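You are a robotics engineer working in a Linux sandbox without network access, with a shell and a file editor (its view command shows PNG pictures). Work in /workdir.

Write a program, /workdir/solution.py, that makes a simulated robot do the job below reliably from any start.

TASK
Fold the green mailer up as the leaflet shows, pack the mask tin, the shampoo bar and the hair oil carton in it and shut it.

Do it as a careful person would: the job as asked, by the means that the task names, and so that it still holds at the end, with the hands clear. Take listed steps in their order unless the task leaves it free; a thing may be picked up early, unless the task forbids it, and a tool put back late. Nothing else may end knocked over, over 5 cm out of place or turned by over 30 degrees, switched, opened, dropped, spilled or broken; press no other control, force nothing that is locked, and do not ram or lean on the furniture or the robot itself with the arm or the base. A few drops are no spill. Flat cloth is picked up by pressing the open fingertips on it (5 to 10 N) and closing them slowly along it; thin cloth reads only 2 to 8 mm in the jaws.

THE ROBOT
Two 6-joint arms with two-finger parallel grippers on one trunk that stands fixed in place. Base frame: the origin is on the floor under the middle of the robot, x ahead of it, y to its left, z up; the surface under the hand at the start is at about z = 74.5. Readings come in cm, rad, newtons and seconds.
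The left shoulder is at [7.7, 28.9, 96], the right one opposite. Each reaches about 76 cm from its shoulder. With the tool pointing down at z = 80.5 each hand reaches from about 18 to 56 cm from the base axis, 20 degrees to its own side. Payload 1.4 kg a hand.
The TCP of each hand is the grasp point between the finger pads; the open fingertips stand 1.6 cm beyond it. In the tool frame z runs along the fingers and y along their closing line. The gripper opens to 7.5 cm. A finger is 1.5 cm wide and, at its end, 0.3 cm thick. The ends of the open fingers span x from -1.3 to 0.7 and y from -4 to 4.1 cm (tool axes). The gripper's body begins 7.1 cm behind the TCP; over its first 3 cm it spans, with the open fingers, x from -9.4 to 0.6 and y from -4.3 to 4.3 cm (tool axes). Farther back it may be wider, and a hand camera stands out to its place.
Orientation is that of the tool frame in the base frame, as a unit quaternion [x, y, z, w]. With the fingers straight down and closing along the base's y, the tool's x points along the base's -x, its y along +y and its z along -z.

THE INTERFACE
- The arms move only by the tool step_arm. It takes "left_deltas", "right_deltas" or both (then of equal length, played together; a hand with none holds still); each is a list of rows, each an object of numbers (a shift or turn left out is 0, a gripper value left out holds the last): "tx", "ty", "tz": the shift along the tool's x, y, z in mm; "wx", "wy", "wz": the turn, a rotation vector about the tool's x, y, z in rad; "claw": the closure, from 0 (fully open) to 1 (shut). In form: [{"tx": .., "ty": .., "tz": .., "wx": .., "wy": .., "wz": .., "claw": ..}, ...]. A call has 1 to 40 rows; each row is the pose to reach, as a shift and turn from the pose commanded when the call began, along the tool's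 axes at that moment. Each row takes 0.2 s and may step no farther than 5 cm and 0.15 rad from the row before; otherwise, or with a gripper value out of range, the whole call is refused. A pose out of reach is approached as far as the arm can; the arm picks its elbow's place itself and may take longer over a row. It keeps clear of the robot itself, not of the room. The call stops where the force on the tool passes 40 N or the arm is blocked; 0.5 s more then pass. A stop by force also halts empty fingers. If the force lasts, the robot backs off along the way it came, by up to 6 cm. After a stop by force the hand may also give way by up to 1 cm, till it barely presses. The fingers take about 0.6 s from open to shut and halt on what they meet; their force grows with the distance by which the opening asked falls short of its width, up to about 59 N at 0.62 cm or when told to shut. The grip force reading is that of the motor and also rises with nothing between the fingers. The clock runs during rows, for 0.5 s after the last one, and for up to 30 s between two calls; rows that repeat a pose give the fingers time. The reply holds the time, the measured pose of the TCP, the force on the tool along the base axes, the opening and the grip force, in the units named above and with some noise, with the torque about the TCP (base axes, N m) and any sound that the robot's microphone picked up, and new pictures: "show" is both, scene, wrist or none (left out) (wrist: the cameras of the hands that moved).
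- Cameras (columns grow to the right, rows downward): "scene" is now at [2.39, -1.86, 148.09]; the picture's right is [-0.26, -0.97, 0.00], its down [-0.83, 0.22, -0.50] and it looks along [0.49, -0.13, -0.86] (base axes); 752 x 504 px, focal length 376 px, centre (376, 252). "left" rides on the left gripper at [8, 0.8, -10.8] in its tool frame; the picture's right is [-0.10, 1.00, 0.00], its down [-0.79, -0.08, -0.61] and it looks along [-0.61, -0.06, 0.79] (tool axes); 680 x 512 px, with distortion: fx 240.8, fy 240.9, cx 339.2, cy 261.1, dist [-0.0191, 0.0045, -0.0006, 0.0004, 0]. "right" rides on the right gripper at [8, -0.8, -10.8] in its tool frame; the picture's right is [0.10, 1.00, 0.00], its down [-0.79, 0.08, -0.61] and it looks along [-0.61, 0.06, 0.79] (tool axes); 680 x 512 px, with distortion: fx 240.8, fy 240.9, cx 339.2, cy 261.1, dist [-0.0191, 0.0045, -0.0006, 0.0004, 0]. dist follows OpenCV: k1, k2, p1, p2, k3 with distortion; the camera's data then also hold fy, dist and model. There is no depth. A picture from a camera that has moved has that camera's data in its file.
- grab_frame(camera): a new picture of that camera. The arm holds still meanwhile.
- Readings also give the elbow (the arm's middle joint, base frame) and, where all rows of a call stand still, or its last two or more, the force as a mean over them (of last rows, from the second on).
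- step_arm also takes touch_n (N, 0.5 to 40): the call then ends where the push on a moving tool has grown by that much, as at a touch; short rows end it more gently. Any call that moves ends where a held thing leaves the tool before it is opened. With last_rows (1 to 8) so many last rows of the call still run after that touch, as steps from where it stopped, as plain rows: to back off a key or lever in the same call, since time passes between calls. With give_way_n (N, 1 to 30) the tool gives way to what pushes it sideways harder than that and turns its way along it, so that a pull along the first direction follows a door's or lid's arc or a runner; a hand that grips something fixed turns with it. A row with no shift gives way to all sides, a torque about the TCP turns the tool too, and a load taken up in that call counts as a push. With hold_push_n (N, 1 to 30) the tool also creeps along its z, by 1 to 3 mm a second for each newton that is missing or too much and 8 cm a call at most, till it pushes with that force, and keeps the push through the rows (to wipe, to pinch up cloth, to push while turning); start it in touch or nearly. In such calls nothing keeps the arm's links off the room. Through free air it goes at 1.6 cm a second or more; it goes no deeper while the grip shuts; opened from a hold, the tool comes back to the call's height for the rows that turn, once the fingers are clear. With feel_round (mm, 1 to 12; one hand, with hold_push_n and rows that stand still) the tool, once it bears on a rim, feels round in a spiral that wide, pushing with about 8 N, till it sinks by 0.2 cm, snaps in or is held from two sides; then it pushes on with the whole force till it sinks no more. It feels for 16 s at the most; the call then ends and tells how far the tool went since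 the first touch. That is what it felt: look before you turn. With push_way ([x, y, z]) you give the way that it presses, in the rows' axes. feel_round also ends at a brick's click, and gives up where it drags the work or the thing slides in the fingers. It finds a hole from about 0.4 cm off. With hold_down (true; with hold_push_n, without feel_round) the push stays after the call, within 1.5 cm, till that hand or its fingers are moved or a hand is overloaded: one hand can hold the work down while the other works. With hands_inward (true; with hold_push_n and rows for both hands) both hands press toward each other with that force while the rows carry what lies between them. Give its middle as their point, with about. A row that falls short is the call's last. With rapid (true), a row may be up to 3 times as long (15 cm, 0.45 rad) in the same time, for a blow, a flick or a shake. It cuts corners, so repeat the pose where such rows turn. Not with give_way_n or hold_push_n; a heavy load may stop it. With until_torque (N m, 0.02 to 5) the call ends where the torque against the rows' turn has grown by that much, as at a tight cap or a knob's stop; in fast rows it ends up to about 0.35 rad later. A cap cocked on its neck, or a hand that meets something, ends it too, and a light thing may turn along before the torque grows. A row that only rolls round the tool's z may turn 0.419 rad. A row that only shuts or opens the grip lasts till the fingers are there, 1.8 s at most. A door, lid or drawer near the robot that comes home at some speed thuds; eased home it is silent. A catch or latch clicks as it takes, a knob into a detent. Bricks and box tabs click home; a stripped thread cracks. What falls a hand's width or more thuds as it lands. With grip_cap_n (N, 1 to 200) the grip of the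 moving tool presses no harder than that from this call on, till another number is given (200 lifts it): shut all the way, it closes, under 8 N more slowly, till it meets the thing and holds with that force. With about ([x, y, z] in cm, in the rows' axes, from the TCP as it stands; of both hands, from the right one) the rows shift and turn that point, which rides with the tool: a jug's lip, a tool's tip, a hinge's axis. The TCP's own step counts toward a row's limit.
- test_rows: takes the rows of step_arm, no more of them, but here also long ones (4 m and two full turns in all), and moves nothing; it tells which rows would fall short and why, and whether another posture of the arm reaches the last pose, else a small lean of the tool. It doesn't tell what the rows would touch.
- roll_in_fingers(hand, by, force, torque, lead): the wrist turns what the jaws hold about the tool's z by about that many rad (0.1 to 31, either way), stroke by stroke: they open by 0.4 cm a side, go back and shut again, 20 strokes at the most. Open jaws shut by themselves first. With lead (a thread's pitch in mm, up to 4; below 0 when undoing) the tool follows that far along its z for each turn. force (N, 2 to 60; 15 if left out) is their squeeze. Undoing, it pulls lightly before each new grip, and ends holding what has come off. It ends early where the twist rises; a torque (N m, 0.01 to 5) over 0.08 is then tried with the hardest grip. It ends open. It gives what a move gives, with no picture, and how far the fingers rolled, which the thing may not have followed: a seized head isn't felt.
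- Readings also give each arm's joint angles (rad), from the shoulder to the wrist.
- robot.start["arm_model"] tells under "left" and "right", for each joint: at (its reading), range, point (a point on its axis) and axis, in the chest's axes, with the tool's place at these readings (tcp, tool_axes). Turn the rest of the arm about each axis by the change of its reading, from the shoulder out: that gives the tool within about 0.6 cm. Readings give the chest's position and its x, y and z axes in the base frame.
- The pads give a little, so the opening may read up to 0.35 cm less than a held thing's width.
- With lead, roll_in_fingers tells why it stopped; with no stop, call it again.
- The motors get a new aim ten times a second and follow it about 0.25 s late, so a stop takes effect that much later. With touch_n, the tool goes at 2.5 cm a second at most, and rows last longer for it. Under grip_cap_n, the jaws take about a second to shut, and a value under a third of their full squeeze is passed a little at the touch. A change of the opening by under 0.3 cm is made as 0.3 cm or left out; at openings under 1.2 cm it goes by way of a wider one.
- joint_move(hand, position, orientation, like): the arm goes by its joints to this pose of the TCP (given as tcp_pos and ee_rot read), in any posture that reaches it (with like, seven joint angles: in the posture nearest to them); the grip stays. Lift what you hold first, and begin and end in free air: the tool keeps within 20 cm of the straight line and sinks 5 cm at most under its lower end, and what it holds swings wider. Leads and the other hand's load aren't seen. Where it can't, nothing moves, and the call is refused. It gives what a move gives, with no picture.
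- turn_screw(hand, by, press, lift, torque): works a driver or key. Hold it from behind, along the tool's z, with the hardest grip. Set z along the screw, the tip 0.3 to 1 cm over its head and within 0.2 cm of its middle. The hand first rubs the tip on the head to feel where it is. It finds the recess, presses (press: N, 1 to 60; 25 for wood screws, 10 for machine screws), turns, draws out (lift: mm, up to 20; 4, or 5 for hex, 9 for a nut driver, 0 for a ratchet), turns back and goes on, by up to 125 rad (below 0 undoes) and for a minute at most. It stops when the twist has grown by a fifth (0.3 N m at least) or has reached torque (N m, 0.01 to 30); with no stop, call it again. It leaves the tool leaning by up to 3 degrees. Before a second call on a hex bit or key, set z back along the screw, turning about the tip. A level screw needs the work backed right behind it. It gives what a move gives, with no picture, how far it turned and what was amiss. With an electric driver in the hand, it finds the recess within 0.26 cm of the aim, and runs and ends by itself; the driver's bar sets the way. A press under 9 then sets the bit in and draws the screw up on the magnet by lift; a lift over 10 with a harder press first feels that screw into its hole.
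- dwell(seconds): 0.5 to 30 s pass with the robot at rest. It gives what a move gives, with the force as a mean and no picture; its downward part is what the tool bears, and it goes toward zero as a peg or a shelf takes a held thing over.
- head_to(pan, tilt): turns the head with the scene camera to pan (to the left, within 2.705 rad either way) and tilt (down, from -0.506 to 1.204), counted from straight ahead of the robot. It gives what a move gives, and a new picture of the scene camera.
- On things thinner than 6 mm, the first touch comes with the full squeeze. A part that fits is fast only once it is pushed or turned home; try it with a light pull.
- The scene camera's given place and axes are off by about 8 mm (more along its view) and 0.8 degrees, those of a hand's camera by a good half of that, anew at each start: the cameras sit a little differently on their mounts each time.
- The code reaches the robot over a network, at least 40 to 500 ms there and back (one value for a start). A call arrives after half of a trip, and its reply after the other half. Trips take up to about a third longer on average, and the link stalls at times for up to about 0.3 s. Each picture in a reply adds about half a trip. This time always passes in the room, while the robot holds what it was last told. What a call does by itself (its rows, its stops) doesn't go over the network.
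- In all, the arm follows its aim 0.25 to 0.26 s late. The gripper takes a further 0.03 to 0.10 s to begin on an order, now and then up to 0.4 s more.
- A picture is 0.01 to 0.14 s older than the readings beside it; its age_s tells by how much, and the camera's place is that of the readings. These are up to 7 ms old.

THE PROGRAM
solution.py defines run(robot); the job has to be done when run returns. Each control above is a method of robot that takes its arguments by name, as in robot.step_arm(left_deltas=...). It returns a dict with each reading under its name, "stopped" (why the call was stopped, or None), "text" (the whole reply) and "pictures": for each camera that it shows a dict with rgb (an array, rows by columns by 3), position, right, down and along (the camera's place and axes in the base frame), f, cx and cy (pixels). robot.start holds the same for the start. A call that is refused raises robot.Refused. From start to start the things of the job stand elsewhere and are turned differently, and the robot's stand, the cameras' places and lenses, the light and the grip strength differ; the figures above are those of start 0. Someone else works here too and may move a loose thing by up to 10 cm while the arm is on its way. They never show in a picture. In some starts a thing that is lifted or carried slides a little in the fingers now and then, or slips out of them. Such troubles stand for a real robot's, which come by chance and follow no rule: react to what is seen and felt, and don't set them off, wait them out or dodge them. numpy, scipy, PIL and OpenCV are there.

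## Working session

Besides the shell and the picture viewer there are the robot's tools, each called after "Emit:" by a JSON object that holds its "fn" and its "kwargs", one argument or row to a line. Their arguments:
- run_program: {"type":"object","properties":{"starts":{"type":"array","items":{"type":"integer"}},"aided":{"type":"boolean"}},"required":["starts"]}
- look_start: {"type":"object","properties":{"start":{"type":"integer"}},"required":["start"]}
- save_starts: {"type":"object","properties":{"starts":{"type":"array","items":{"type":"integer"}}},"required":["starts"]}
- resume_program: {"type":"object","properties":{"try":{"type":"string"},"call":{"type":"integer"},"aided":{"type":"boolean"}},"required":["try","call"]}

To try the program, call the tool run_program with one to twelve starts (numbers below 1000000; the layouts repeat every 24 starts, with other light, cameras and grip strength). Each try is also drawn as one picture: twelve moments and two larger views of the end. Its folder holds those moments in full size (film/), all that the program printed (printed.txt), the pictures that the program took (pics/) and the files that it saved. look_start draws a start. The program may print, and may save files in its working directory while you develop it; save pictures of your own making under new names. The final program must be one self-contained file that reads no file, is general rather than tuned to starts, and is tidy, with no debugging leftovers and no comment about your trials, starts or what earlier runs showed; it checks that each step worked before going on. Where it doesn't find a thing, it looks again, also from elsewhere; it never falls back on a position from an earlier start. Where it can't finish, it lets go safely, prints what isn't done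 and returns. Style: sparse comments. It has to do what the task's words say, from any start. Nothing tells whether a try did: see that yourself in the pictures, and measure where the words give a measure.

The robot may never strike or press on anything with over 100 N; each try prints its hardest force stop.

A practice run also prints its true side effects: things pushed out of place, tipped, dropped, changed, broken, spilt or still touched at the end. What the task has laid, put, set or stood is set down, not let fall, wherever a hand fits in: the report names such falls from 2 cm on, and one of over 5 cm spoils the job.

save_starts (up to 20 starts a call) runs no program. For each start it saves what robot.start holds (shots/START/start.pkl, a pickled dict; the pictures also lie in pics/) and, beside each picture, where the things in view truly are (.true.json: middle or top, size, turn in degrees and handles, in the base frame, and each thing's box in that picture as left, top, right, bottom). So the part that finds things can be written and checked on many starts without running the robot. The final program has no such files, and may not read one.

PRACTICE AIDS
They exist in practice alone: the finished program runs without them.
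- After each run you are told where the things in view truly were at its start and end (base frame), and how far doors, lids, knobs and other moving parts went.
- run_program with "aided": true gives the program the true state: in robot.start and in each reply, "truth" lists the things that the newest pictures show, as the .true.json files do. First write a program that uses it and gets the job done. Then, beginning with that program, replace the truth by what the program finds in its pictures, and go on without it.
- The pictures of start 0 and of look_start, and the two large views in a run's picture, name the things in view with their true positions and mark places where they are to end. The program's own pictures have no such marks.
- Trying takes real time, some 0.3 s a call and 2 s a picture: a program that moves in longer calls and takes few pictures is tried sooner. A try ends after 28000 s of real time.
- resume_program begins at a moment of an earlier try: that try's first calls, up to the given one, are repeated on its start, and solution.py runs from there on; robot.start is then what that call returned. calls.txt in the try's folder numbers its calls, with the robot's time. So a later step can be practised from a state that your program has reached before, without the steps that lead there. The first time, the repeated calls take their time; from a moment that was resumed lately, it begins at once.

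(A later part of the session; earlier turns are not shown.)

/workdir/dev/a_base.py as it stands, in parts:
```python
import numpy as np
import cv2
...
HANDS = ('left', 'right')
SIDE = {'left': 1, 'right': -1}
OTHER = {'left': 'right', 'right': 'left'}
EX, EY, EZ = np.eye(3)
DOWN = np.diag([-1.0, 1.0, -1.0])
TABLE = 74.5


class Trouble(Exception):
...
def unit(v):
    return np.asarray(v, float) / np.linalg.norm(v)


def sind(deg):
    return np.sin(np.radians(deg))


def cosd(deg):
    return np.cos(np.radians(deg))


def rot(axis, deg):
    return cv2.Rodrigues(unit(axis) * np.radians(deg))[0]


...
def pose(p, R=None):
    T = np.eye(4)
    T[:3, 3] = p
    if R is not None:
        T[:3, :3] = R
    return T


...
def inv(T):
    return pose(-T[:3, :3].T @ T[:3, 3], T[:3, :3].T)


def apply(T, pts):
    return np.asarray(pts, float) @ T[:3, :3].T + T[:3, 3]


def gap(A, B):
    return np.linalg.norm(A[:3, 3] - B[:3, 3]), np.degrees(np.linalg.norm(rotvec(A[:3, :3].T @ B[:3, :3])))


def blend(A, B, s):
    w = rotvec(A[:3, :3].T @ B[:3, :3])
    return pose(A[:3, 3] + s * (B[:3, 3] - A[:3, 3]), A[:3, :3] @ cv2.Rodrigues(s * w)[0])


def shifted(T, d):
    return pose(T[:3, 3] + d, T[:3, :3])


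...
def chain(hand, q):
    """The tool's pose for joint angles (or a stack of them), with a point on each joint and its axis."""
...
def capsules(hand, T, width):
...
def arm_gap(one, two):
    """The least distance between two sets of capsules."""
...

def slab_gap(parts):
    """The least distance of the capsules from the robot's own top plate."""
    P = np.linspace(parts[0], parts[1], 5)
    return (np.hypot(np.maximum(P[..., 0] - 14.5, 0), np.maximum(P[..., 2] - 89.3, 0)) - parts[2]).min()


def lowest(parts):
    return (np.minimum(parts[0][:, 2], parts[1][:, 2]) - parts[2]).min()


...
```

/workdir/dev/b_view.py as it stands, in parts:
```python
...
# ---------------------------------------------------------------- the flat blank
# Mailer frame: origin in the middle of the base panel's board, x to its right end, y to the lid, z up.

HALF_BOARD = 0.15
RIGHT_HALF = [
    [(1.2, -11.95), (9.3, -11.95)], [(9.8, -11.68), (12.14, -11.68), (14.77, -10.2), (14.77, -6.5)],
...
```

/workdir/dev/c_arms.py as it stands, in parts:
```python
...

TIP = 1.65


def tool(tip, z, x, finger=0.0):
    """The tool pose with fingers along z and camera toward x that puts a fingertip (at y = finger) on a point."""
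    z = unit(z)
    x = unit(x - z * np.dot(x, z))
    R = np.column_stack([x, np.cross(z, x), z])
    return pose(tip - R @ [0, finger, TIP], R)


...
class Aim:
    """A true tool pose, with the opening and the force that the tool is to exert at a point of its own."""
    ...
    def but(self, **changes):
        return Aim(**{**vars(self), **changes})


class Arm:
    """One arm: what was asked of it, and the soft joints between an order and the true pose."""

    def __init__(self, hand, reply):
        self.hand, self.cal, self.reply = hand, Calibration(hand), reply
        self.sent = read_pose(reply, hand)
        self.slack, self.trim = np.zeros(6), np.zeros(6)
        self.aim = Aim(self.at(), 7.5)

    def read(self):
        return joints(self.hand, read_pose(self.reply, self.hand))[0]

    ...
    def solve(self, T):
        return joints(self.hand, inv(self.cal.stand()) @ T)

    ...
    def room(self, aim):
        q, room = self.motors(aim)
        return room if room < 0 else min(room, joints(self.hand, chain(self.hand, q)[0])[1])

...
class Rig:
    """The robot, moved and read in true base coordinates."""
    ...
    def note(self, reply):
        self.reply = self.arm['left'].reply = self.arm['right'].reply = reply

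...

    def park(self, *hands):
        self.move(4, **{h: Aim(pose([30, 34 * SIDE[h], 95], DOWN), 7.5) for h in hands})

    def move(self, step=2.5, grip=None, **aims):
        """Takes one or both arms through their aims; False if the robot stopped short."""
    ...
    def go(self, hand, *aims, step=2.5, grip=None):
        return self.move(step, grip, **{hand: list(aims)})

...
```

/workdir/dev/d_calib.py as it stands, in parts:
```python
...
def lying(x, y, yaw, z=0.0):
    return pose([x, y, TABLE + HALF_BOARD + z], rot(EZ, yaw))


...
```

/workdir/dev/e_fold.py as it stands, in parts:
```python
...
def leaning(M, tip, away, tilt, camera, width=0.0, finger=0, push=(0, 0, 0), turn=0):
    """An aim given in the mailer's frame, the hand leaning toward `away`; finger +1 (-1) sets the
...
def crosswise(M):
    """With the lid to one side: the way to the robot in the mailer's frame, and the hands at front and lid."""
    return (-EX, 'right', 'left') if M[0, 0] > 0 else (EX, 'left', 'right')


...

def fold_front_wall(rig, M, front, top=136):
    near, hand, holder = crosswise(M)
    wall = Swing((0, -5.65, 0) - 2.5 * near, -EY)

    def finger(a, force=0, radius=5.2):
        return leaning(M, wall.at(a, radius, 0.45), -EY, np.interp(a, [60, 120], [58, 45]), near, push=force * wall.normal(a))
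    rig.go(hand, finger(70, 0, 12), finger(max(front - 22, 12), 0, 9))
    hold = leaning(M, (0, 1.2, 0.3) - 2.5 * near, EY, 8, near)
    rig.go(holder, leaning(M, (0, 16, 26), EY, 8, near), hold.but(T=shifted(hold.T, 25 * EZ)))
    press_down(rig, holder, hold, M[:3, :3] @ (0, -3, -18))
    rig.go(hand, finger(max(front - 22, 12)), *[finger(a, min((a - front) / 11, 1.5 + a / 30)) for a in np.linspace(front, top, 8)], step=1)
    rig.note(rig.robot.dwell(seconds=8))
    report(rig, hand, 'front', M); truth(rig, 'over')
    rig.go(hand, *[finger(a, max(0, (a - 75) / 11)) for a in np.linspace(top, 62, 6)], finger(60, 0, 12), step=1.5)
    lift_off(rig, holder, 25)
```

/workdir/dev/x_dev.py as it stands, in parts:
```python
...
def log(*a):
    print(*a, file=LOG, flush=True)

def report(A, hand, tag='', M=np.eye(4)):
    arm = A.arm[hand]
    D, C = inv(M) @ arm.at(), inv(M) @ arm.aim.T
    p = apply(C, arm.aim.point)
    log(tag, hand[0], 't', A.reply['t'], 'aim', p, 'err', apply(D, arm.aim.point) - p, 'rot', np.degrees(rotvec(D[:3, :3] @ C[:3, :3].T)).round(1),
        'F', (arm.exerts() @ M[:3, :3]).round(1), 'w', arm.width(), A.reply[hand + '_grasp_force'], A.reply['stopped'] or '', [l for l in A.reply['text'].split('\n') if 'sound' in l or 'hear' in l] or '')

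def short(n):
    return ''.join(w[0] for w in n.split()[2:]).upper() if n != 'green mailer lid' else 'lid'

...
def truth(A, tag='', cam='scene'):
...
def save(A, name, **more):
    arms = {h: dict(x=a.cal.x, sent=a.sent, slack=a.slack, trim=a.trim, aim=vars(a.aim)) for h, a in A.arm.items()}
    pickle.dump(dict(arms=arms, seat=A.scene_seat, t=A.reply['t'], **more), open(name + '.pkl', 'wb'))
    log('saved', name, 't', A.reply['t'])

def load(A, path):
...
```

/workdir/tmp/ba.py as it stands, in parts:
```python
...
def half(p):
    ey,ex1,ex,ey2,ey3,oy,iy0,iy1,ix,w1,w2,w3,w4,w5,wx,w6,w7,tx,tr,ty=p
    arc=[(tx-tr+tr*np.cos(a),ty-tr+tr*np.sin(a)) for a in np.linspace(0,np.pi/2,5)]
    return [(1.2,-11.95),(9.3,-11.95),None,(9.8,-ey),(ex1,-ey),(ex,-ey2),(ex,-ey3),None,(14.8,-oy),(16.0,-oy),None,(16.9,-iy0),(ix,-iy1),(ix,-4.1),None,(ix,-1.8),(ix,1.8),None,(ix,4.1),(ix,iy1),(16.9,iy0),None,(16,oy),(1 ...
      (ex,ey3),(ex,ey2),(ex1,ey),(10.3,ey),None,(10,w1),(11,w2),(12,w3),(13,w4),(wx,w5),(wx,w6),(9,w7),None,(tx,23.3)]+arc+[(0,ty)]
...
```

```bash
cd /workdir && cat dev/d_calib.py && cat mk.sh lg dev/lib.py dev/mont.py && ls runs | tail -5 && ls runs/032_start6 runs/032_start6/film && tail -8 runs/032_start6/calls.txt | cut -c1-200
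```

```text
# ---------------------------------------------------------------- calibration on the flat blank

def lying(x, y, yaw, z=0.0):
    return pose([x, y, TABLE + HALF_BOARD + z], rot(EZ, yaw))


def solve_calibration(cals, sightings, fingers, M):
    """Fits both arms and the blank's place to the hand cameras' sightings of the blank and of their own fingers."""
    data = {}
    for hand in HANDS:
        rows = []
        for view, C, H in sightings[hand]:
            q = joints(hand, view.read)[0]
            spread = np.linalg.inv(H) * 0.4 ** 2 + np.diag([0.05] * 3 + [0.09] * 3) ** 2
            rows.append((q, weight_torques(hand, q), view.slack, inv(view.read) @ view.given, C, np.linalg.inv(np.linalg.cholesky(spread))))
        data[hand] = [np.array(column) for column in zip(*rows)]

    def misses(x):
        cals['left'].x, cals['right'].x = x[:24], x[24:48]
        out = [(x[:48] - np.tile(Calibration.PRIOR, 2)) / np.tile(Calibration.SPREAD, 2)]
        for hand, cal in cals.items():
            q, torques, slack, mount, C, weigh = data[hand]
            tips, pixels = fingers[hand]
            E = C @ inv(lying(*x[48:])) @ cal.stand() @ chain(hand, q + cal.slip(torques, slack))[0] @ mount @ cal.seat()
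            out.append((weigh @ np.c_[E[:, :3, 3], np.degrees(rotvec(E[:, :3, :3]))][..., None]).ravel())
            out.append((sightings[hand][0][0].pixels(apply(inv(mount[0] @ cal.seat()), tips)) - pixels).ravel() / 0.5)
        return np.concatenate(out)

    x = np.r_[cals['left'].x, cals['right'].x, M[:2, 3], heading(M)]
    for k in range(12):
        r = misses(x)
        J = np.array([(misses(x + 1e-5 * e) - r) / 1e-5 for e in np.eye(len(x))]).T
        w = (1 + (r / (30 if k < 3 else 2.5)) ** 2) ** -0.5
        x = x - np.linalg.lstsq(J * w[:, None], r * w, rcond=None)[0]
    return lying(*x[48:]), np.median(np.abs(misses(x)[48:]))


def finger_ends(width):
    return np.array([[0.58, -width / 2 - 0.18, 1.58], [0.58, width / 2 + 0.18, 1.58]])


def fingertip_pixels(light, guess):
    """The end of each dark finger near its guessed pixel, in a picture of brightness."""
    found = []
    for u, v in np.round(guess).astype(int):
        patch = cv2.resize(light[v - 30:v + 40, u - 35:u + 35].astype(np.float32), None, fx=6, fy=6, interpolation=cv2.INTER_CUBIC)
        dark, bright = np.percentile(patch, 5), np.median(patch[:120])
        for _ in range(2):
            _, labels = cv2.connectedComponents((patch < (dark + bright) / 2).astype(np.uint8))
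            rows, cols = np.nonzero(labels == np.bincount(labels[-1], labels[-1] > 0).argmax())
            top, col = rows.min(), cols[rows < rows.min() + 9].mean()
            bright = np.median(patch[max(0, top - 30):max(1, top - 10), max(0, int(col) - 20):int(col) + 20])
        found.append([u - 35 + (col + 0.5) / 6 - 0.5, v - 30 + top / 6 - 0.5])
    return np.array(found)


def viewpoints(rig, hand, M):
    """Varied poses above the blank from which the hand's camera sees much of it."""
    s, arm, rng = SIDE[hand], rig.arm[hand], np.random.default_rng(0)
    view = rig.look(hand)
    mount, outline = inv(arm.at()) @ view.T, apply(M, blank_outline()[0])
    for k in range(3000):
        if k % 3:
            R = rot(EZ, -s * rng.uniform(-40, 120)) @ rot(EY, rng.uniform(-45, 25)) @ rot(EX, rng.uniform(-40, 40)) @ DOWN
        else:
            R = rot(EX, -s * rng.uniform(30, 55)) @ rot(EZ, -s * rng.uniform(-90, 110)) @ DOWN
        T = pose([rng.uniform(32, 52), s * rng.uniform(-12, 24), rng.uniform(82, 90)], R)
        P = apply(inv(T @ mount), outline)
        uv = view.pixels(P)
        seen = (P[:, 2] > 4) & (np.linalg.norm(P, axis=1) < 38) & (uv > 15).all(1) & (uv < [665, 330]).all(1)
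        if seen.mean() > 0.4 and arm.room(Aim(T)) > 0.1 and gap(T, arm.aim.T)[1] > 25 and rig.clear(hand, [T], floor=TABLE + 4.5):
            yield T


def calibrate(rig, M, count=14):
    """Calibrates both arms on the flat blank, which lies near M, and returns its pose."""
    sightings, fingers = {h: [] for h in HANDS}, {}
    for hand in HANDS:
        for _, T in zip(range(3 * count), viewpoints(rig, hand, M)):
            arrived = rig.go(hand, Aim(T, 7.5), step=4)
            view = rig.look(hand)
            fit = fit_blank(view, M)
            if arrived and fit:
                sightings[hand].append((view, *fit))
            if len(sightings[hand]) == count:
                break
        rig.park(hand)
        if len(sightings[hand]) < count // 2:
            raise Trouble('the hand cameras do not see the mailer')
        view, tips = sightings[hand][0][0], finger_ends(rig.arm[hand].width())
        light = np.percentile([seen[0].rgb.max(2) for seen in sightings[hand]], 75, axis=0)
        fingers[hand] = tips, fingertip_pixels(light, view.pixels(apply(inv(view.given) @ view.read, tips)))
    M, miss = solve_calibration({h: rig.arm[h].cal for h in HANDS}, sightings, fingers, M)
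    log('calibration', M[:2, 3], heading(M), miss, [len(v) for v in sightings.values()], *['\n%s' % rig.arm[h].cal.x for h in HANDS])
    for arm in rig.arm.values():
        arm.aim = Aim(arm.at(), arm.aim.width)
    return M
#!/bin/sh
cd /workdir; cat dev/[a-w]_*.py dev/x_dev.py dev/$1.py > solution.py
#!/bin/sh
cat $(ls -d /workdir/runs/*/ | tail -1)log.txt
import glob, pickle, sys
for f in sorted(glob.glob('/workdir/dev/[a-w]_*.py')): exec(compile(open(f).read(), f, 'exec'))
sys.path.insert(0, '/workdir/dev')
from mont import mont
np.set_printoptions(precision=2, suppress=True, linewidth=200)
def unview(d):
    v = View.__new__(View); v.__dict__.update(d); return v
import json
def pic(path):
    d = json.load(open(path + '.json')); d['rgb'] = cv2.imread(path + '.png')[..., ::-1]
    return d
import sys, cv2, numpy as np, glob
def mont(files, out, cols=2, scale=1.0):
    ims=[]
    for f in files:
        im=cv2.imread(f) if isinstance(f,str) else f
        im=cv2.resize(im,None,fx=scale,fy=scale,interpolation=cv2.INTER_AREA if scale<1 else cv2.INTER_CUBIC)
        if isinstance(f,str): cv2.putText(im,f.split('/')[-1][:-4],(4,16),0,0.5,(0,0,255),1)
        ims.append(im)
    H=max(i.shape[0] for i in ims);W=max(i.shape[1] for i in ims)
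    rows=(len(ims)+cols-1)//cols
    M=np.zeros((H*rows,W*cols,3),np.uint8)
    for k,i in enumerate(ims): M[k//cols*H:k//cols*H+i.shape[0],k%cols*W:k%cols*W+i.shape[1]]=i
    cv2.imwrite(out,M)
if __name__=='__main__':
    mont(sys.argv[3:],'/workdir/tmp/m.png',int(sys.argv[1]),float(sys.argv[2]))
028_start6
029_start6
030_start6
031_start6
032_start6
runs/032_start6:
back.pkl
calls.txt
film
film.png
log.txt
pics
printed.txt
solution.py

runs/032_start6/film:
00_112s.png
01_114s.png
02_132s.png
03_139s.png
04_148s.png
05_151s.png
06_165s.png
07_172s.png
08_187s.png
09_187s.png
10_196s.png
11_199s.png
85 178.2 s step_arm
86 186.9 s dwell
87 187.2 s grab_frame
88 193.0 s step_arm
89 195.6 s step_arm
90 195.8 s grab_frame
91 196.1 s grab_frame
92 198.9 s step_arm
```

View /workdir/start0/pics/000_scene.png

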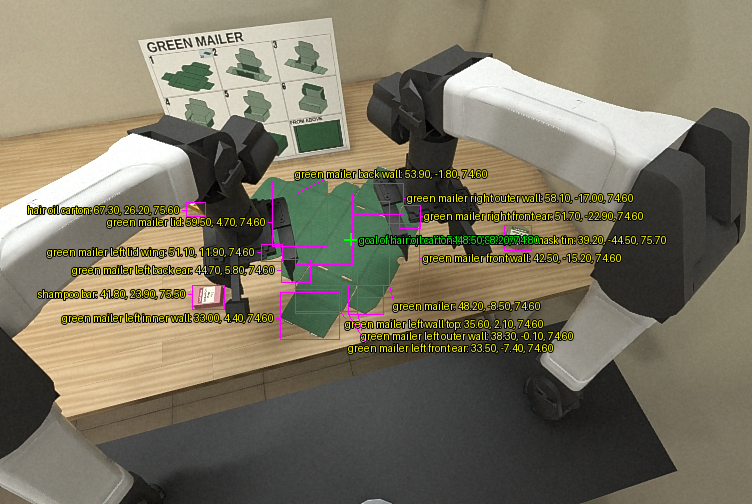

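```bash
cd /workdir && ./lg && ls runs/032_start6/pics && python3 dev/mont.py 2 0.9 runs/032_start6/film/06_165s.png runs/032_start6/film/08_187s.png runs/032_start6/film/10_196s.png $(ls runs/032_start6/pics/*scene.png | tail -1)
```

```text
flick r t 134.6 aim [  3.   -10.67   3.38] err [-0.82  8.27  1.07] rot [13.7  0.1  2.6] F [1.1 0.3 2.5] w 1.48 0.0  
raise r t 144.9 aim [ 3.   -5.97  4.99] err [-0.12 -0.15 -0.34] rot [-0.4  0.4  0. ] F [0.3 4.7 0.5] w 2.62 1.3  
    half (44.0, -8.5, 74.6, 0.0, 0) FW=40
    tipped (44.0, -8.9, 76.8, -1.0, 22) FW=21
    resting (44.0, -8.8, 76.5, -1.0, 18) FW=30
    held (44.0, -8.5, 74.6, -1.0, 0) BW=21 FW=21 LOW=1 ROW=1 TF=1 lid=11
back l t 186.9 aim [0.   2.22 3.94] err [-0.17 -0.5  -0.04] rot [-0.5  0.  -0.8] F [ 0.4 -3.3 -3.8] w 0.0 40.8  
    over BW=136 FW=21 LBE=-2 RBE=-2 lid=1
    back done BW=77 FW=30 LBE=-1 TF=1 lid=1
saved back t 195.6
083_scene.json
083_scene.png
098_scene.json
098_scene.png
101_scene.json
101_scene.png
104_scene.json
104_scene.png
107_scene.json
107_scene.png
111_scene.json
111_scene.png
114_scene.json
114_scene.png
115_scene.json
115_scene.png
```

View /workdir/tmp/m.png

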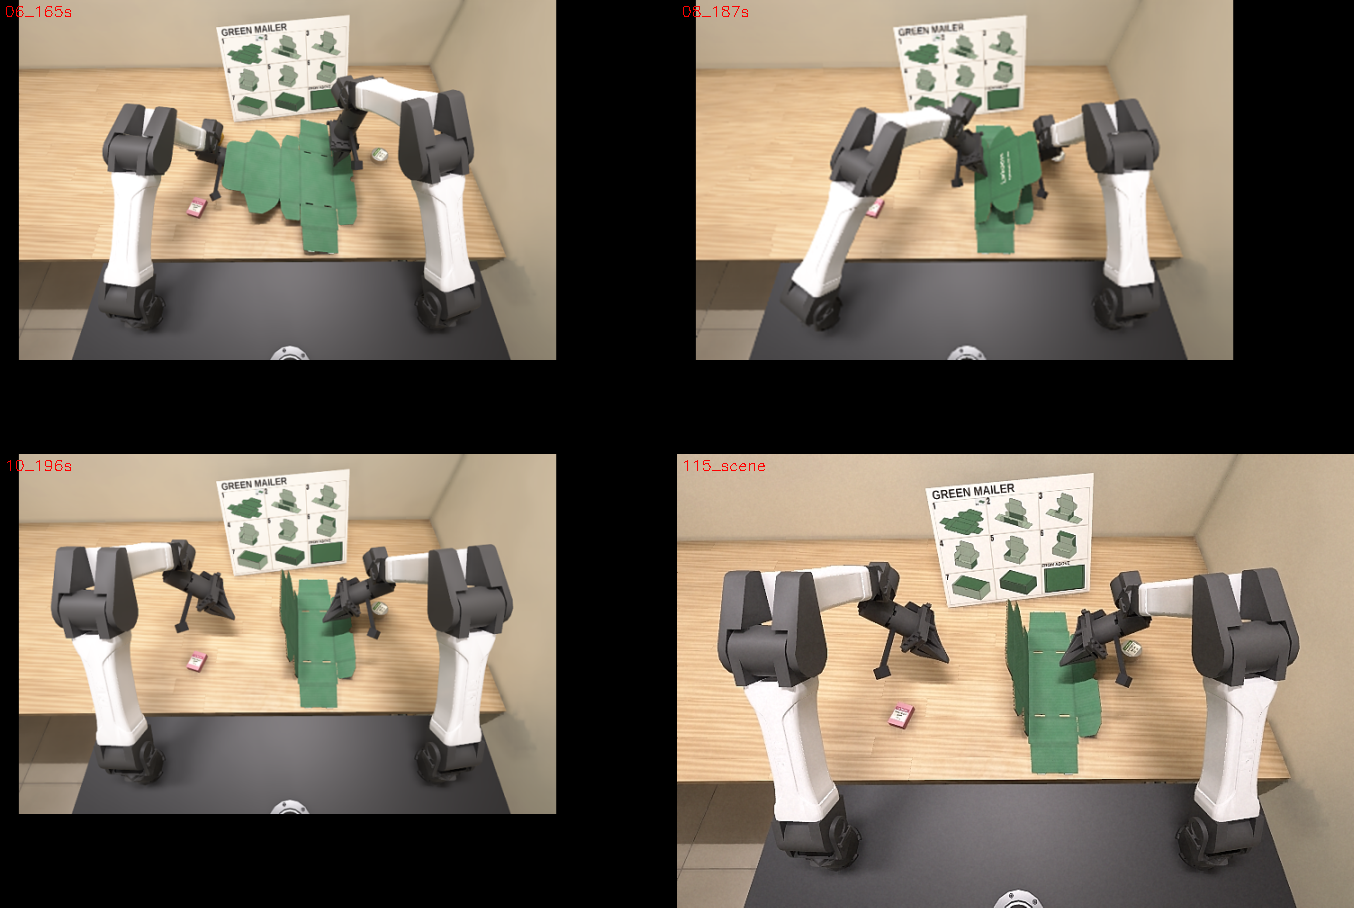

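```bash
cd /workdir && cat > dev/b_mailer.py <<'EOF'


# ---------------------------------------------------------------- the mailer
# Its frame: origin in the middle of the base panel's board, x to its right end, y to the lid, z up.

HALF_BOARD = 0.15


def both_halves(half):
    return half + [(-x, y) for x, y in half[::-1]]


def panel_table():
    """For each panel of the flat blank: its parent, a point on its crease, the way out from that, and its outline."""
    table = {
        'base': (None, (0, 0), EX, both_halves([(9.82, -5.65), (9.82, 5.65)])),
        'front': ('base', (0, -5.65), -EY, both_halves([(0.01, -11.05), (0.9, -11.95), (9.5, -11.95), (9.5, -5.65)])),
        'back': ('base', (0, 5.65), EY, both_halves([(9.5, 5.65), (9.5, 11.96)])),
        'lid': ('back', (0, 11.96), EY, both_halves([(8.7, 11.96), (8.7, 22.9)])),
        'tuck': ('lid', (0, 22.9), EY, both_halves([(8.28, 22.9), (8.28, 26.47), (8.11, 27.33), (7.62, 28.06), (6.89, 28.55), (6.03, 28.72)]))}
    ear = [(9.5, 6.0), (14.77, 6.0), (14.77, 10.2), (12.14, 11.68), (9.5, 11.68)]
    for s in (1, -1):
        for name, parent, outline in (
                ('front ear', 'front', [(x, -y) for x, y in ear[::-1]]), ('back ear', 'back', ear),
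                ('outer', 'base', [(9.82, -5.82), (16.13, -5.82), (16.13, 5.82), (9.82, 5.82)]),
                ('top', ('outer', s), [(16.13, -5.6), (16.82, -5.4), (16.82, 5.4), (16.13, 5.6)]),
                ('inner', ('top', s), [(16.82, -5.39), (23, -5.1), (23, 5.1), (16.82, 5.39)]),
                ('wing', 'lid', [(8.7, 12.1), (10, 12.55), (11, 13.11), (12, 13.99), (13, 15.18), (14.14, 16.91), (14.14, 20.46), (8.7, 22.39)])):
            table[name, s] = parent, (s * outline[0][0], 0), s * EX, [(s * x, y) for x, y in outline[::s]]
    return {name: (parent, np.r_[spot, 0], out, np.c_[outline, np.zeros(len(outline))]) for name, (parent, spot, out, outline) in table.items()}


def along_outline(outline, spacing):
    """Points along a closed outline, and the way that it runs at each."""
    points, ways = [], []
    for a, b in zip(outline, np.roll(outline, -1, axis=0)):
        n = int(np.ceil(np.linalg.norm(b - a) / spacing))
        points += list(a + (np.arange(n)[:, None] + 0.5) / n * (b - a))
        ways += [unit(b - a)] * n
    return np.array(points), np.array(ways)


def covering(outline):
    grid = np.mgrid[-23:23:1.2, -12:29:1.2].reshape(2, -1).T
    inside = [cv2.pointPolygonTest(outline[:, :2].astype(np.float32), p, False) > 0 for p in grid.tolist()]
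    return np.r_[outline, along_outline(outline, 0.6)[0], np.c_[grid, np.zeros(len(grid))][inside]]


PANELS = panel_table()
COVER = {name: covering(panel[3]) for name, panel in PANELS.items()}


class Mailer:
    """The mailer's pose M and the angle by which each panel is folded against its parent."""

    def __init__(self, M, angle=()):
        self.M, self.angle = M, {**dict.fromkeys(PANELS, 0.0), **dict(angle)}

    def folded(self, changes):
        return Mailer(self.M, {**self.angle, **changes})

    def frames(self):
        """What takes each panel from the flat blank to where it is, in the mailer's frame."""
        out = {None: np.eye(4)}
        for name, (parent, spot, way, _) in PANELS.items():
            R = rot((way[1], -way[0], 0), self.angle[name])
            out[name] = out[parent] @ pose(spot - R @ spot, R)
        return out

    def point(self, name, x, y, z=0.0):
        return apply(self.frames()[name], (x, y, z))

    def normal(self, name):
        return self.frames()[name][:3, 2]

    def cloud(self, names=PANELS):
        frames = self.frames()
        return np.vstack([apply(self.M @ frames[name], COVER[name]) for name in names])
EOF
python3 - <<'EOF'
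import re
s=open('/workdir/dev/b_view.py').read()
s=s.replace("""# Mailer frame: origin in the middle of the base panel's board, x to its right end, y to the lid, z up.

HALF_BOARD = 0.15
""","\n")
open('/workdir/dev/b_view.py','w').write(s)
EOF
python3 - <<'EOF'
import json,glob
d=json.load(open('/workdir/shots/6/pics/'+[f.split('/')[-1] for f in glob.glob('/workdir/shots/6/pics/*scene.true.json')][0]))
for t in (d if isinstance(d,list) else d['things'] if 'things' in d else d.values()):
    print({k:v for k,v in t.items() if k not in('box',)})
EOF
```

```text
{'name': 'green mailer', 'centre': [44.0, -8.5, 74.6], 'size': [19.6, 11.3, 0.3], 'yaw': -1.0, 'tilt': 0, 'foot_top_z': [74.5, 74.8]}
{'name': 'mask tin', 'centre': [52.8, -29.9, 75.7], 'size': [5.5, 5.5, 2.4], 'yaw': -41.0, 'tilt': 0, 'foot_top_z': [74.5, 76.9]}
{'name': 'green mailer inside', 'top': [44.0, -8.1, 74.8], 'size': [15.2, 8.6], 'yaw': -1.0}
{'name': 'shampoo bar', 'centre': [34.7, 27.6, 75.5], 'size': [4.0, 5.6, 2.0], 'yaw': -108.0, 'tilt': 0, 'foot_top_z': [74.5, 76.5]}
{'name': 'hair oil carton', 'centre': [59.1, 24.8, 75.6], 'size': [2.4, 7.2, 2.2], 'yaw': -104.0, 'tilt': 0, 'foot_top_z': [74.5, 76.7]}
{'name': 'green mailer left lid wing', 'centre': [33.1, 9.1, 74.6], 'handles': [[30.8, 10.3, 74.6]], 'moves': 'turns', 'axis': [0.01, 1.0, 0.0], 'pivot': [35.4, 8.9, 74.6], 'now': 0.0, 'shut_open': [90.0, 0.0]}
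{'name': 'green mailer left back ear', 'centre': [32.0, 0.3, 74.6], 'handles': [[30.1, -0.1, 74.6]], 'moves': 'turns', 'axis': [0.01, 1.0, 0.0], 'pivot': [34.5, 0.5, 74.6], 'now': 0.0, 'shut_open': [90.0, 0.0]}
{'name': 'green mailer tuck flap', 'centre': [44.2, 17.2, 74.6], 'handles': [[44.2, 19.2, 74.6]], 'moves': 'turns', 'axis': [1.0, -0.01, 0.0], 'pivot': [44.2, 14.4, 74.6], 'now': -0.0, 'shut_open': [90.0, 0.0]}
{'name': 'green mailer lid', 'centre': [44.1, 9.0, 74.6], 'moves': 'turns', 'axis': [1.0, -0.01, 0.0], 'pivot': [44.1, 3.5, 74.6], 'now': -0.0, 'shut_open': [90.0, 0.0]}
{'name': 'green mailer left front ear', 'centre': [31.9, -17.0, 74.6], 'handles': [[29.9, -16.6, 74.6]], 'moves': 'turns', 'axis': [0.01, 1.0, 0.0], 'pivot': [34.4, -17.3, 74.6], 'now': -0.0, 'shut_open': [90.0, 0.0]}
{'name': 'green mailer left outer wall', 'centre': [31.0, -8.4, 74.6], 'moves': 'turns', 'axis': [0.01, 1.0, 0.0], 'pivot': [34.1, -8.4, 74.6], 'now': -0.0, 'shut_open': [90.0, 0.0]}
{'name': 'green mailer left wall top', 'centre': [27.5, -8.3, 74.6], 'moves': 'turns', 'axis': [0.01, 1.0, 0.0], 'pivot': [27.8, -8.3, 74.6], 'now': 0.0, 'shut_open': [90.0, 0.0]}
{'name': 'green mailer left inner wall', 'centre': [24.0, -8.3, 74.6], 'handles': [[21.7, -8.3, 74.6]], 'moves': 'turns', 'axis': [0.01, 1.0, 0.0], 'pivot': [27.1, -8.3, 74.6], 'now': 0.0, 'shut_open': [90.0, 0.0]}
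{'name': 'green mailer back wall', 'centre': [44.0, 0.3, 74.6], 'moves': 'turns', 'axis': [1.0, -0.01, 0.0], 'pivot': [44.0, -2.8, 74.6], 'now': -0.0, 'shut_open': [90.0, 0.0]}
{'name': 'green mailer front wall', 'centre': [43.9, -17.3, 74.6], 'moves': 'turns', 'axis': [-1.0, 0.01, 0.0], 'pivot': [43.9, -14.1, 74.6], 'now': 0.0, 'shut_open': [90.0, 0.0]}
{'name': 'green mailer right lid wing', 'centre': [55.1, 8.9, 74.6], 'handles': [[57.4, 10.0, 74.6]], 'moves': 'turns', 'axis': [-0.01, -1.0, 0.0], 'pivot': [52.8, 8.7, 74.6], 'now': 0.0, 'shut_open': [90.0, 0.0]}
```

```bash
cd /workdir && python3 - <<'EOF'
s=open('dev/a_base.py').read()
s=s.replace('''def slab_gap(parts):''','''def point_gaps(T, width, parts, points):
    """The distance of each point from an arm: from its wedge-shaped fingers, its gripper's body and the rest."""
    x, y, z = apply(inv(T), points).T
    side = np.abs(y) - width / 2
    ramp = z - np.interp(x, [-9.4, -8, -6, -4, -2, -0.55], [-5.1, -4.8, -3.7, -2, 0, TIP])
    flare = side - np.interp(z, [-4, -2, 0, TIP], [2.7, 1.5, 0.6, 0.2])
    fingers = np.max([z - TIP, -7.1 - z, x - 0.55, -9.4 - x, 0.7 * ramp, -side, 0.9 * flare], axis=0)
    body = np.max([z + 7.1, -10.1 - z, x - 0.6, -9.4 - x, np.abs(y) - 4.3], axis=0)
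    a, b, r = (column[[0, 1, 2, -3, -2, -1]] for column in parts)
    u, d = b - a, points[:, None] - a
    s = np.clip((d * u).sum(-1) / ((u * u).sum(-1) + 1e-9), 0, 1)
    return np.min([fingers, body, (np.linalg.norm(d - s[..., None] * u, axis=-1) - r).min(1)], axis=0)


def slab_gap(parts):''')
s=s.replace("TABLE = 74.5\n","TABLE = 74.5\nTIP = 1.65\n")
open('dev/a_base.py','w').write(s)
s=open('dev/c_arms.py').read()
s=s.replace("TIP = 1.65\n\n\n","")
s=s.replace('''    def park(self, *hands):
        self.move(4, **{h: Aim(pose([30, 34 * SIDE[h], 95], DOWN), 7.5) for h in hands})
''','''    def route(self, hand, goal, points):
        """Aims that lead to a goal around the given points, the other arm, the table and the robot's top plate."""
        arm, other = self.arm[hand], self.arm[OTHER[hand]]
        rest, width = capsules(other.hand, other.aim.T, other.aim.width), arm.aim.width
        stand, rng = arm.cal.stand(), np.random.default_rng(0)

        def gaps(q):
            T = stand @ chain(hand, q)[0]
            parts, tip = capsules(hand, T, width), apply(T, [0, 0, TIP])
            bounds = min(tip[2] - TABLE, lowest(parts) + 0.3 - TABLE, slab_gap(parts) - 0.5, 43 - abs(tip[1]))
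            return T, np.array([point_gaps(T, width, parts, points).min(), arm_gap(parts, rest), bounds, 40 * arm.room(Aim(T))])
        ends = [arm.solve(T)[0] for T in (arm.aim.T, goal.T)]
        funnels = [gaps(q) for q in ends]

        def free(p, q):
            for s in rng.permutation(np.linspace(0, 1, int(np.abs((q - p) * [50, 50, 40, 28, 22, 10]).max() / 1.5) + 3)[1:]):
                T, now = gaps(p + s * (q - p))
                if (now < np.min([np.minimum(at - 0.15 + 0.25 * gap(T, E)[0], 2) for E, at in funnels], axis=0)).any():
                    return False
            return True

        def ends_tree(q):
            T = stand @ chain(hand, q)[0]
            exits = [arm.solve(shifted(T, d))[0] for d in (-7 * T[:3, 2], 7 * EZ, 14 * EZ)]
            return [[q]] + [[q, p] for p in exits if free(q, p)]
        path = ends if free(*ends) else None
        trees = [] if path else [ends_tree(q) for q in ends]
        for k in range(0 if path else 1500):
            middle = ends[0] + rng.random() * (ends[1] - ends[0]) + rng.normal(size=6) * min(0.5, 0.15 + k / 400)
            links = [min(tree, key=lambda way: np.abs(way[-1] - middle).sum()) for tree in trees]
            reached = [free(way[-1], middle) for way in links]
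            if all(reached):
                path = links[0] + [middle] + links[1][::-1]
                break
            for tree, way, joined in zip(trees, links, reached):
                tree += [way + [middle]] * joined
        if not path:
            raise Trouble(f'there is no free way for the {hand} hand')
        for _ in range(40 if len(path) > 2 else 0):
            (i, u), (j, v) = (divmod(s, 1) for s in np.sort(rng.uniform(0, len(path) - 1, 2)))
            p, q = (path[int(n)] + w * (path[int(n) + 1] - path[int(n)]) for n, w in ((i, u), (j, v)))
            if i < j and free(p, q):
                path = path[:int(i) + 1] + [p, q] + path[int(j) + 1:]
        line = np.vstack([np.linspace(p, q, 12)[1:] for p, q in zip(path, path[1:])])
        aims, last = [], arm.aim.T
        for T, ahead in zip(*(stand @ chain(hand, part)[0] for part in (line[:-1], line[1:]))):
            if np.max(np.array(gap(last, ahead)) / [3.5, 6]) > 1:
                aims.append(Aim(T))
                last = T
        return aims + [goal.but(width=None)]

    def travel(self, hand, goal, points):
        return self.go(hand, *self.route(hand, goal, points), goal, step=4)

    def park(self, *hands):
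        self.move(4, **{h: Aim(pose([30, 34 * SIDE[h], 95], DOWN), 7.5) for h in hands})
''')
open('dev/c_arms.py','w').write(s)

s=open('dev/x_dev.py').read()
s+='''

NAMES = dict(FW='front', BW='back', lid='lid', TF='tuck')
for c, s in (('L', -1), ('R', 1)):
    NAMES.update({c + 'OW': ('outer', s), c + 'WT': ('top', s), c + 'IW': ('inner', s), c + 'FE': ('front ear', s), c + 'BE': ('back ear', s), c + 'LW': ('wing', s)})

def true_box(A, G, box=None, tag='', cam='scene'):
    r = A.robot.grab_frame(camera=cam)
    T = r.get('truth') or []
    d = {short(t['name']): t['now'] for t in T if 'now' in t}
    m = [t for t in T if t['name'] == 'green mailer']
    log('   ', tag, *[(*t['centre'], t['yaw'], t['tilt']) for t in m], ' '.join(f'{k}={round(v)}' for k, v in sorted(d.items()) if round(v)))
    M = G @ lying(*m[0]['centre'][:2], m[0]['yaw']) if m else box.M
    return Mailer(M, {**(box.angle if box else {}), **{NAMES[k]: v for k, v in d.items()}})

def gaps(A, hand, aim, box, skip=()):
    w = aim.width if aim.width is not None else A.arm[hand].aim.width
    parts = capsules(hand, aim.T, w)
    g = {n: point_gaps(aim.T, w, parts, box.cloud([n])).min() for n in PANELS if n not in skip}
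    o = A.arm[OTHER[hand]]
    near = ' '.join(f"{n if isinstance(n, str) else n[0] + '+-'[n[1] < 0]}={v:.1f}" for n, v in sorted(g.items(), key=lambda e: e[1])[:3])
    return f'room {A.arm[hand].room(aim):.2f} slab {slab_gap(parts):.1f} low {lowest(parts) - TABLE:.1f} arm {arm_gap(parts, capsules(o.hand, o.aim.T, o.aim.width)):.1f} | {near}'
'''
open('dev/x_dev.py','w').write(s)
EOF
cat > dev/off.py <<'EOF'
# offline stand-in: a rig with nominal arms, no robot
import os, time
exec(open('/workdir/dev/lib.py').read())
os.chdir('/workdir/tmp'); exec(open('/workdir/dev/x_dev.py').read()); log = print
class Fake:
    start = pickle.load(open('/workdir/shots/6/start.pkl', 'rb'))
A = Rig(Fake)
def put(hand, aim): A.arm[hand].aim = aim
for h in HANDS: put(h, Aim(pose([30, 34 * SIDE[h], 95], DOWN), 7.5))
EOF
cat > tmp/t1.py <<'EOF'
exec(open('/workdir/dev/off.py').read())
M = lying(44, -8.5, 0); box = Mailer(M, dict(back=77, front=30)); near=-EX
put('left', leaning(M, (0, 24, 10), EY, 45, near))
put('right', leaning(M, (2.5, -14, 2), -EY, 58, near))
for y, tilt in ((1.2, 8), (2, 5), (2.5, 0), (1.2, 15)):
    hold = leaning(M, (2.5, y, 0.3), EY, tilt, near)
    print(y, tilt, gaps(A, 'left', hold, box.folded(dict(front=136)), skip=['base']))
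hold = leaning(M, (2.5, 1.2, 2), EY, 8, near)
t=time.time(); r = A.route('left', hold, box.cloud()); print(time.time()-t, len(r))
for a in r[::3]: print(apply(a.T,[0,0,TIP]), a.T[:3,2], gaps(A,'left',a,box))
EOF
python3 tmp/t1.py
```

```text
1.2 8 room -0.32 slab 12.5 low 0.2 arm 13.7 | tuck=-1.6 lid=0.6 wing+=0.8
2 5 room -0.35 slab 12.5 low 0.2 arm 14.0 | tuck=-1.6 lid=0.5 wing+=0.5
2.5 0 room -0.46 slab 12.2 low 0.2 arm 13.6 | tuck=-1.6 wing+=0.8 lid=0.8
1.2 15 room -0.13 slab 12.8 low 0.2 arm 14.3 | tuck=-1.8 lid=-0.5 wing+=-0.3
40.03939080238342 22
[44.78 15.16 87.99] [ 0.   -0.71 -0.71] room 0.57 slab 21.1 low 13.1 arm 38.7 | lid=9.8 wing-=9.8 wing+=10.6
[46.47  7.92 95.04] [ 0.01 -0.7  -0.72] room 0.44 slab 24.7 low 20.2 arm 34.8 | tuck=4.1 lid=7.3 wing+=9.3
[45.87  2.97 99.96] [ 0.01 -0.7  -0.71] room 0.27 slab 24.5 low 25.1 arm 33.7 | tuck=2.4 lid=7.4 wing-=9.7
[ 43.98  -4.37 100.6 ] [-0.03 -0.68 -0.73] room 0.14 slab 23.2 low 25.7 arm 27.5 | tuck=5.0 lid=7.9 wing+=8.1
[42.15 -9.94 95.89] [-0.06 -0.61 -0.79] room 0.09 slab 21.1 low 21.0 arm 21.1 | tuck=3.0 lid=4.9 wing+=5.3
[ 40.7  -11.92  89.14] [-0.07 -0.5  -0.87] room 0.11 slab 19.2 low 14.3 arm 16.4 | tuck=2.3 lid=3.6 wing+=3.7
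[39.78 -9.56 81.05] [-0.06 -0.31 -0.95] room 0.19 slab 16.2 low 6.3 arm 14.3 | lid=1.5 tuck=1.8 wing-=3.5
[46.5  -7.3  76.65] [ 0.   -0.14 -0.99] room -0.34 slab 12.9 low 1.9 arm 14.2 | tuck=-0.3 wing+=1.2 lid=1.2
```

```bash
cd /workdir && python3 - <<'EOF'
s=open('dev/c_arms.py').read()
s=s.replace("arm_gap(parts, rest), bounds, 40 * arm.room(Aim(T))])","arm_gap(parts, rest), bounds, 40 * arm.solve(T)[1] - 2])")
s=s.replace("""        funnels = [gaps(q) for q in ends]
""","""        funnels = [gaps(q) for q in ends]
        if arm.room(goal) < -0.01:
            raise Trouble(f'a place is out of the {hand} arm\\'s reach')
""")
open('dev/c_arms.py','w').write(s)
s=open('dev/e_fold.py').read()
s=s[:s.index('def fold_front_wall')]
s+='''def pinching(box, x, slant, camera, width=0.0, push=(0, 0, 0), radius=2.0):
    """An aim with the fingers on both sides of the front wall, the hand slanting along it toward +x."""
    tip, up = box.point('front', x, -5.65 - radius), box.frames()['front'][:3, :3] @ -EY
    T = tool(tip, -(up * cosd(slant) + EX * sind(slant)), camera * EX)
    return Aim(box.M @ T, width, box.M[:3, :3] @ np.array(push, float))


def stand_front_wall(rig, box, top=104):
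    """Takes the half-raised front wall between the fingers and rolls it up about its crease."""
    near, hand, _ = crosswise(box.M)
    low = max(box.angle['front'], 42)

    def grip(angle, width=0.0, push=0, radius=2.6):
        return pinching(box.folded({'front': angle}), 3 * near[0], 0, near[0], width, (0, 0, -push), radius)
    rig.travel(hand, grip(low, 4, radius=8.5), box.cloud())
    rig.go(hand, grip(low, 4), step=1.5)
    rig.go(hand, grip(low + 8, 2, 1), grip(low + 14, 0, 4), step=0.6)
    report(rig, hand, 'pinched', box.M); truth(rig, 'pinched')
    rig.go(hand, *[grip(a, 0, 7) for a in np.linspace(low + 14, top, 6)], step=1)
    rig.note(rig.robot.dwell(seconds=6))
    report(rig, hand, 'rolled', box.M); truth(rig, 'rolled')
    rig.go(hand, *[grip(a, 0, 3) for a in np.linspace(top, 62, 5)], grip(62, 3), grip(62, 3, radius=9), step=1.2)
'''
open('dev/e_fold.py','w').write(s)
EOF
cat > tmp/t1.py <<'EOF'
exec(open('/workdir/dev/off.py').read())
M = lying(44, -8.5, 0); box = Mailer(M, dict(back=77, front=30)); near=-EX
put('left', leaning(M, (0, 24, 10), EY, 45, near))
put('right', leaning(M, (0, -1.5, 8.3), -EY, 52, near))
for a in (42, 60, 90, 104, 112, 120):
    b = box.folded(dict(front=a))
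    print(a, gaps(A, 'right', pinching(b, -3, 0, -1, radius=2.6), b, skip=['front']))
g = pinching(box.folded(dict(front=42)), -3, 0, -1, 4, radius=8.5)
t=time.time(); r = A.route('right', g, box.cloud()); print(time.time()-t, len(r))
for yaw in (0,-20,-40,-60,-75,-90):
  for slant in (-30, 0, 30):
    b = Mailer(lying(44, -8.5*(1+yaw/90), yaw), dict(back=77, front=90))
    print(yaw, slant, [(h[0], c, round(A.arm[h].room(pinching(b, 3*np.sign(slant), slant, c)),2)) for h in HANDS for c in (1,-1)])
EOF
python3 tmp/t1.py | sed 's/np.float64//g'
```

```text
42 room 0.69 slab 16.3 low 1.5 arm 32.0 | base=2.6 front ear+=3.1 front ear-=5.9
60 room 0.95 slab 16.3 low 2.1 arm 31.2 | base=2.6 front ear+=3.1 front ear-=5.9
90 room 0.70 slab 16.3 low 2.5 arm 24.7 | base=2.6 front ear+=3.1 front ear-=5.9
104 room 0.51 slab 16.3 low 2.4 arm 20.1 | base=2.1 front ear+=3.1 tuck=3.5
112 room 0.37 slab 16.3 low 2.3 arm 16.8 | lid=0.2 tuck=0.2 wing+=0.5
120 room 0.21 slab 16.3 low 2.1 arm 13.6 | lid=-2.9 tuck=-2.4 wing+=-1.8
2.870055913925171 4
0 -30 [('l', 1, (-0.03)), ('l', -1, (0.18)), ('r', 1, (-0.53)), ('r', -1, (0.85))]
0 0 [('l', 1, (-0.27)), ('l', -1, (-0.84)), ('r', 1, (-0.64)), ('r', -1, (0.63))]
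0 30 [('l', 1, (-1.4)), ('l', -1, (-1.96)), ('r', 1, (-0.79)), ('r', -1, (-0.67))]
-20 -30 [('l', 1, (-0.45)), ('l', -1, (0.77)), ('r', 1, (0.05)), ('r', -1, (0.98))]
-20 0 [('l', 1, (-0.53)), ('l', -1, (-0.64)), ('r', 1, (-0.18)), ('r', -1, (0.69))]
-20 30 [('l', 1, (-1.32)), ('l', -1, (-2.0)), ('r', 1, (-0.47)), ('r', -1, (-0.27))]
-40 -30 [('l', 1, (-0.89)), ('l', -1, (1.25)), ('r', 1, (0.58)), ('r', -1, (0.62))]
-40 0 [('l', 1, (-0.92)), ('l', -1, (-0.36)), ('r', 1, (0.27)), ('r', -1, (0.74))]
-40 30 [('l', 1, (-1.1)), ('l', -1, (-1.84)), ('r', 1, (-0.08)), ('r', -1, (0.21))]
-60 -30 [('l', 1, (-0.79)), ('l', -1, (1.18)), ('r', 1, (0.42)), ('r', -1, (0.14))]
-60 0 [('l', 1, (-0.84)), ('l', -1, (-0.02)), ('r', 1, (0.7)), ('r', -1, (0.49))]
-60 30 [('l', 1, (-0.92)), ('l', -1, (-1.48)), ('r', 1, (0.38)), ('r', -1, (0.66))]
-75 -30 [('l', 1, (-0.4)), ('l', -1, (1.13)), ('r', 1, (-0.18)), ('r', -1, (-0.18))]
-75 0 [('l', 1, (-0.51)), ('l', -1, (0.25)), ('r', 1, (0.66)), ('r', -1, (0.15))]
-75 30 [('l', 1, (-0.69)), ('l', -1, (-1.1)), ('r', 1, (0.76)), ('r', -1, (0.43))]
-90 -30 [('l', 1, (0.02)), ('l', -1, (1.1)), ('r', 1, (-0.62)), ('r', -1, (-0.45))]
-90 0 [('l', 1, (-0.18)), ('l', -1, (0.54)), ('r', 1, (0.54)), ('r', -1, (-0.18))]
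-90 30 [('l', 1, (-0.45)), ('l', -1, (-0.62)), ('r', 1, (1.1)), ('r', -1, (0.02))]
```

```bash
cd /workdir && cat >> dev/e_fold.py <<'EOF'


def take_front_wall(rig, hand, box, x, slant, camera, push=0):
    rig.travel(hand, pinching(box, x, slant, camera, 2.4, radius=8.5), box.cloud())
    rig.go(hand, pinching(box, x, slant, camera, 2.4), step=1.5)
    rig.go(hand, pinching(box, x, slant, camera), pinching(box, x, slant, camera, push=(0, 0, -push)), step=0.7)


def leave_front_wall(rig, hand, box, x, slant, camera):
    rig.go(hand, pinching(box, x, slant, camera), pinching(box, x, slant, camera, 2.4), step=0.7)
    rig.go(hand, pinching(box, x, slant, camera, 2.4, radius=9), step=1.5)


def shift_mailer(rig, box, goal):
    """Slides the mailer by its front wall as far toward a pose as one grip allows."""
    stages, best = [Mailer(blend(box.M, goal, s), box.angle) for s in np.linspace(0, 1, 13)], (1, 0)
    for hand, slant, camera in product(HANDS, (0, -30, 30), (1, -1)):
        grip, arm, rooms = (3 * np.sign(slant or SIDE[hand]), slant, camera), rig.arm[hand], []
        for stage in stages:
            aim = pinching(stage, *grip)
            parts, room = capsules(hand, aim.T, 2.4), min(arm.room(aim), arm.room(pinching(stage, *grip, radius=9)))
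            if room < 0.12 or slab_gap(parts) < 3 or point_gaps(aim.T, 2.4, parts, stage.cloud(['lid', 'tuck', ('wing', 1), ('wing', -1)])).min() < 2:
                break
            rooms.append(room)
        if (len(rooms), min(rooms, default=0)) > best[:2]:
            best = len(rooms), min(rooms), hand, grip
    if best[0] < 2:
        raise Trouble('no hand can move the mailer')
    count, _, hand, grip = best
    log('shift', best)
    take_front_wall(rig, hand, box, *grip)
    rig.go(hand, *[pinching(stage, *grip) for stage in stages[:count]], step=1.2)
    leave_front_wall(rig, hand, stages[count - 1], *grip)
    rig.travel(hand, parked(hand), stages[count - 1].cloud())
    return stages[count - 1]
EOF
sed -i 's/^import numpy as np$/from itertools import product\n\nimport numpy as np/' dev/a_base.py
python3 - <<'EOF'
s=open('/workdir/dev/c_arms.py').read()
s=s.replace("""        self.move(4, **{h: Aim(pose([30, 34 * SIDE[h], 95], DOWN), 7.5) for h in hands})""","""        self.move(4, **{h: parked(h).but(width=7.5) for h in hands})""")
s=s.replace("""class Arm:""","""def parked(hand):
    return Aim(pose([30, 34 * SIDE[hand], 95], DOWN))


class Arm:""")
open('/workdir/dev/c_arms.py','w').write(s)
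EOF
cat > dev/e1.py <<'EOF'


def run(robot):
    A = Rig(robot)
    d = load(A, '032_start6/back'); G = d['G']
    box = true_box(A, G)
    A.travel('left', parked('left'), box.cloud())
    stand_front_wall(A, box)
    box = true_box(A, G, box, 'stood')
    for k in range(3):
        goal = lying(44, 0, -90)
        if gap(box.M, goal)[0] < 1 and gap(box.M, goal)[1] < 3: break
        box = true_box(A, G, shift_mailer(A, box, goal), 'shifted')
    save(A, 'Y', G=G, M=box.M, angle=box.angle)
EOF
./mk.sh e1
```

```text
(no output)
```

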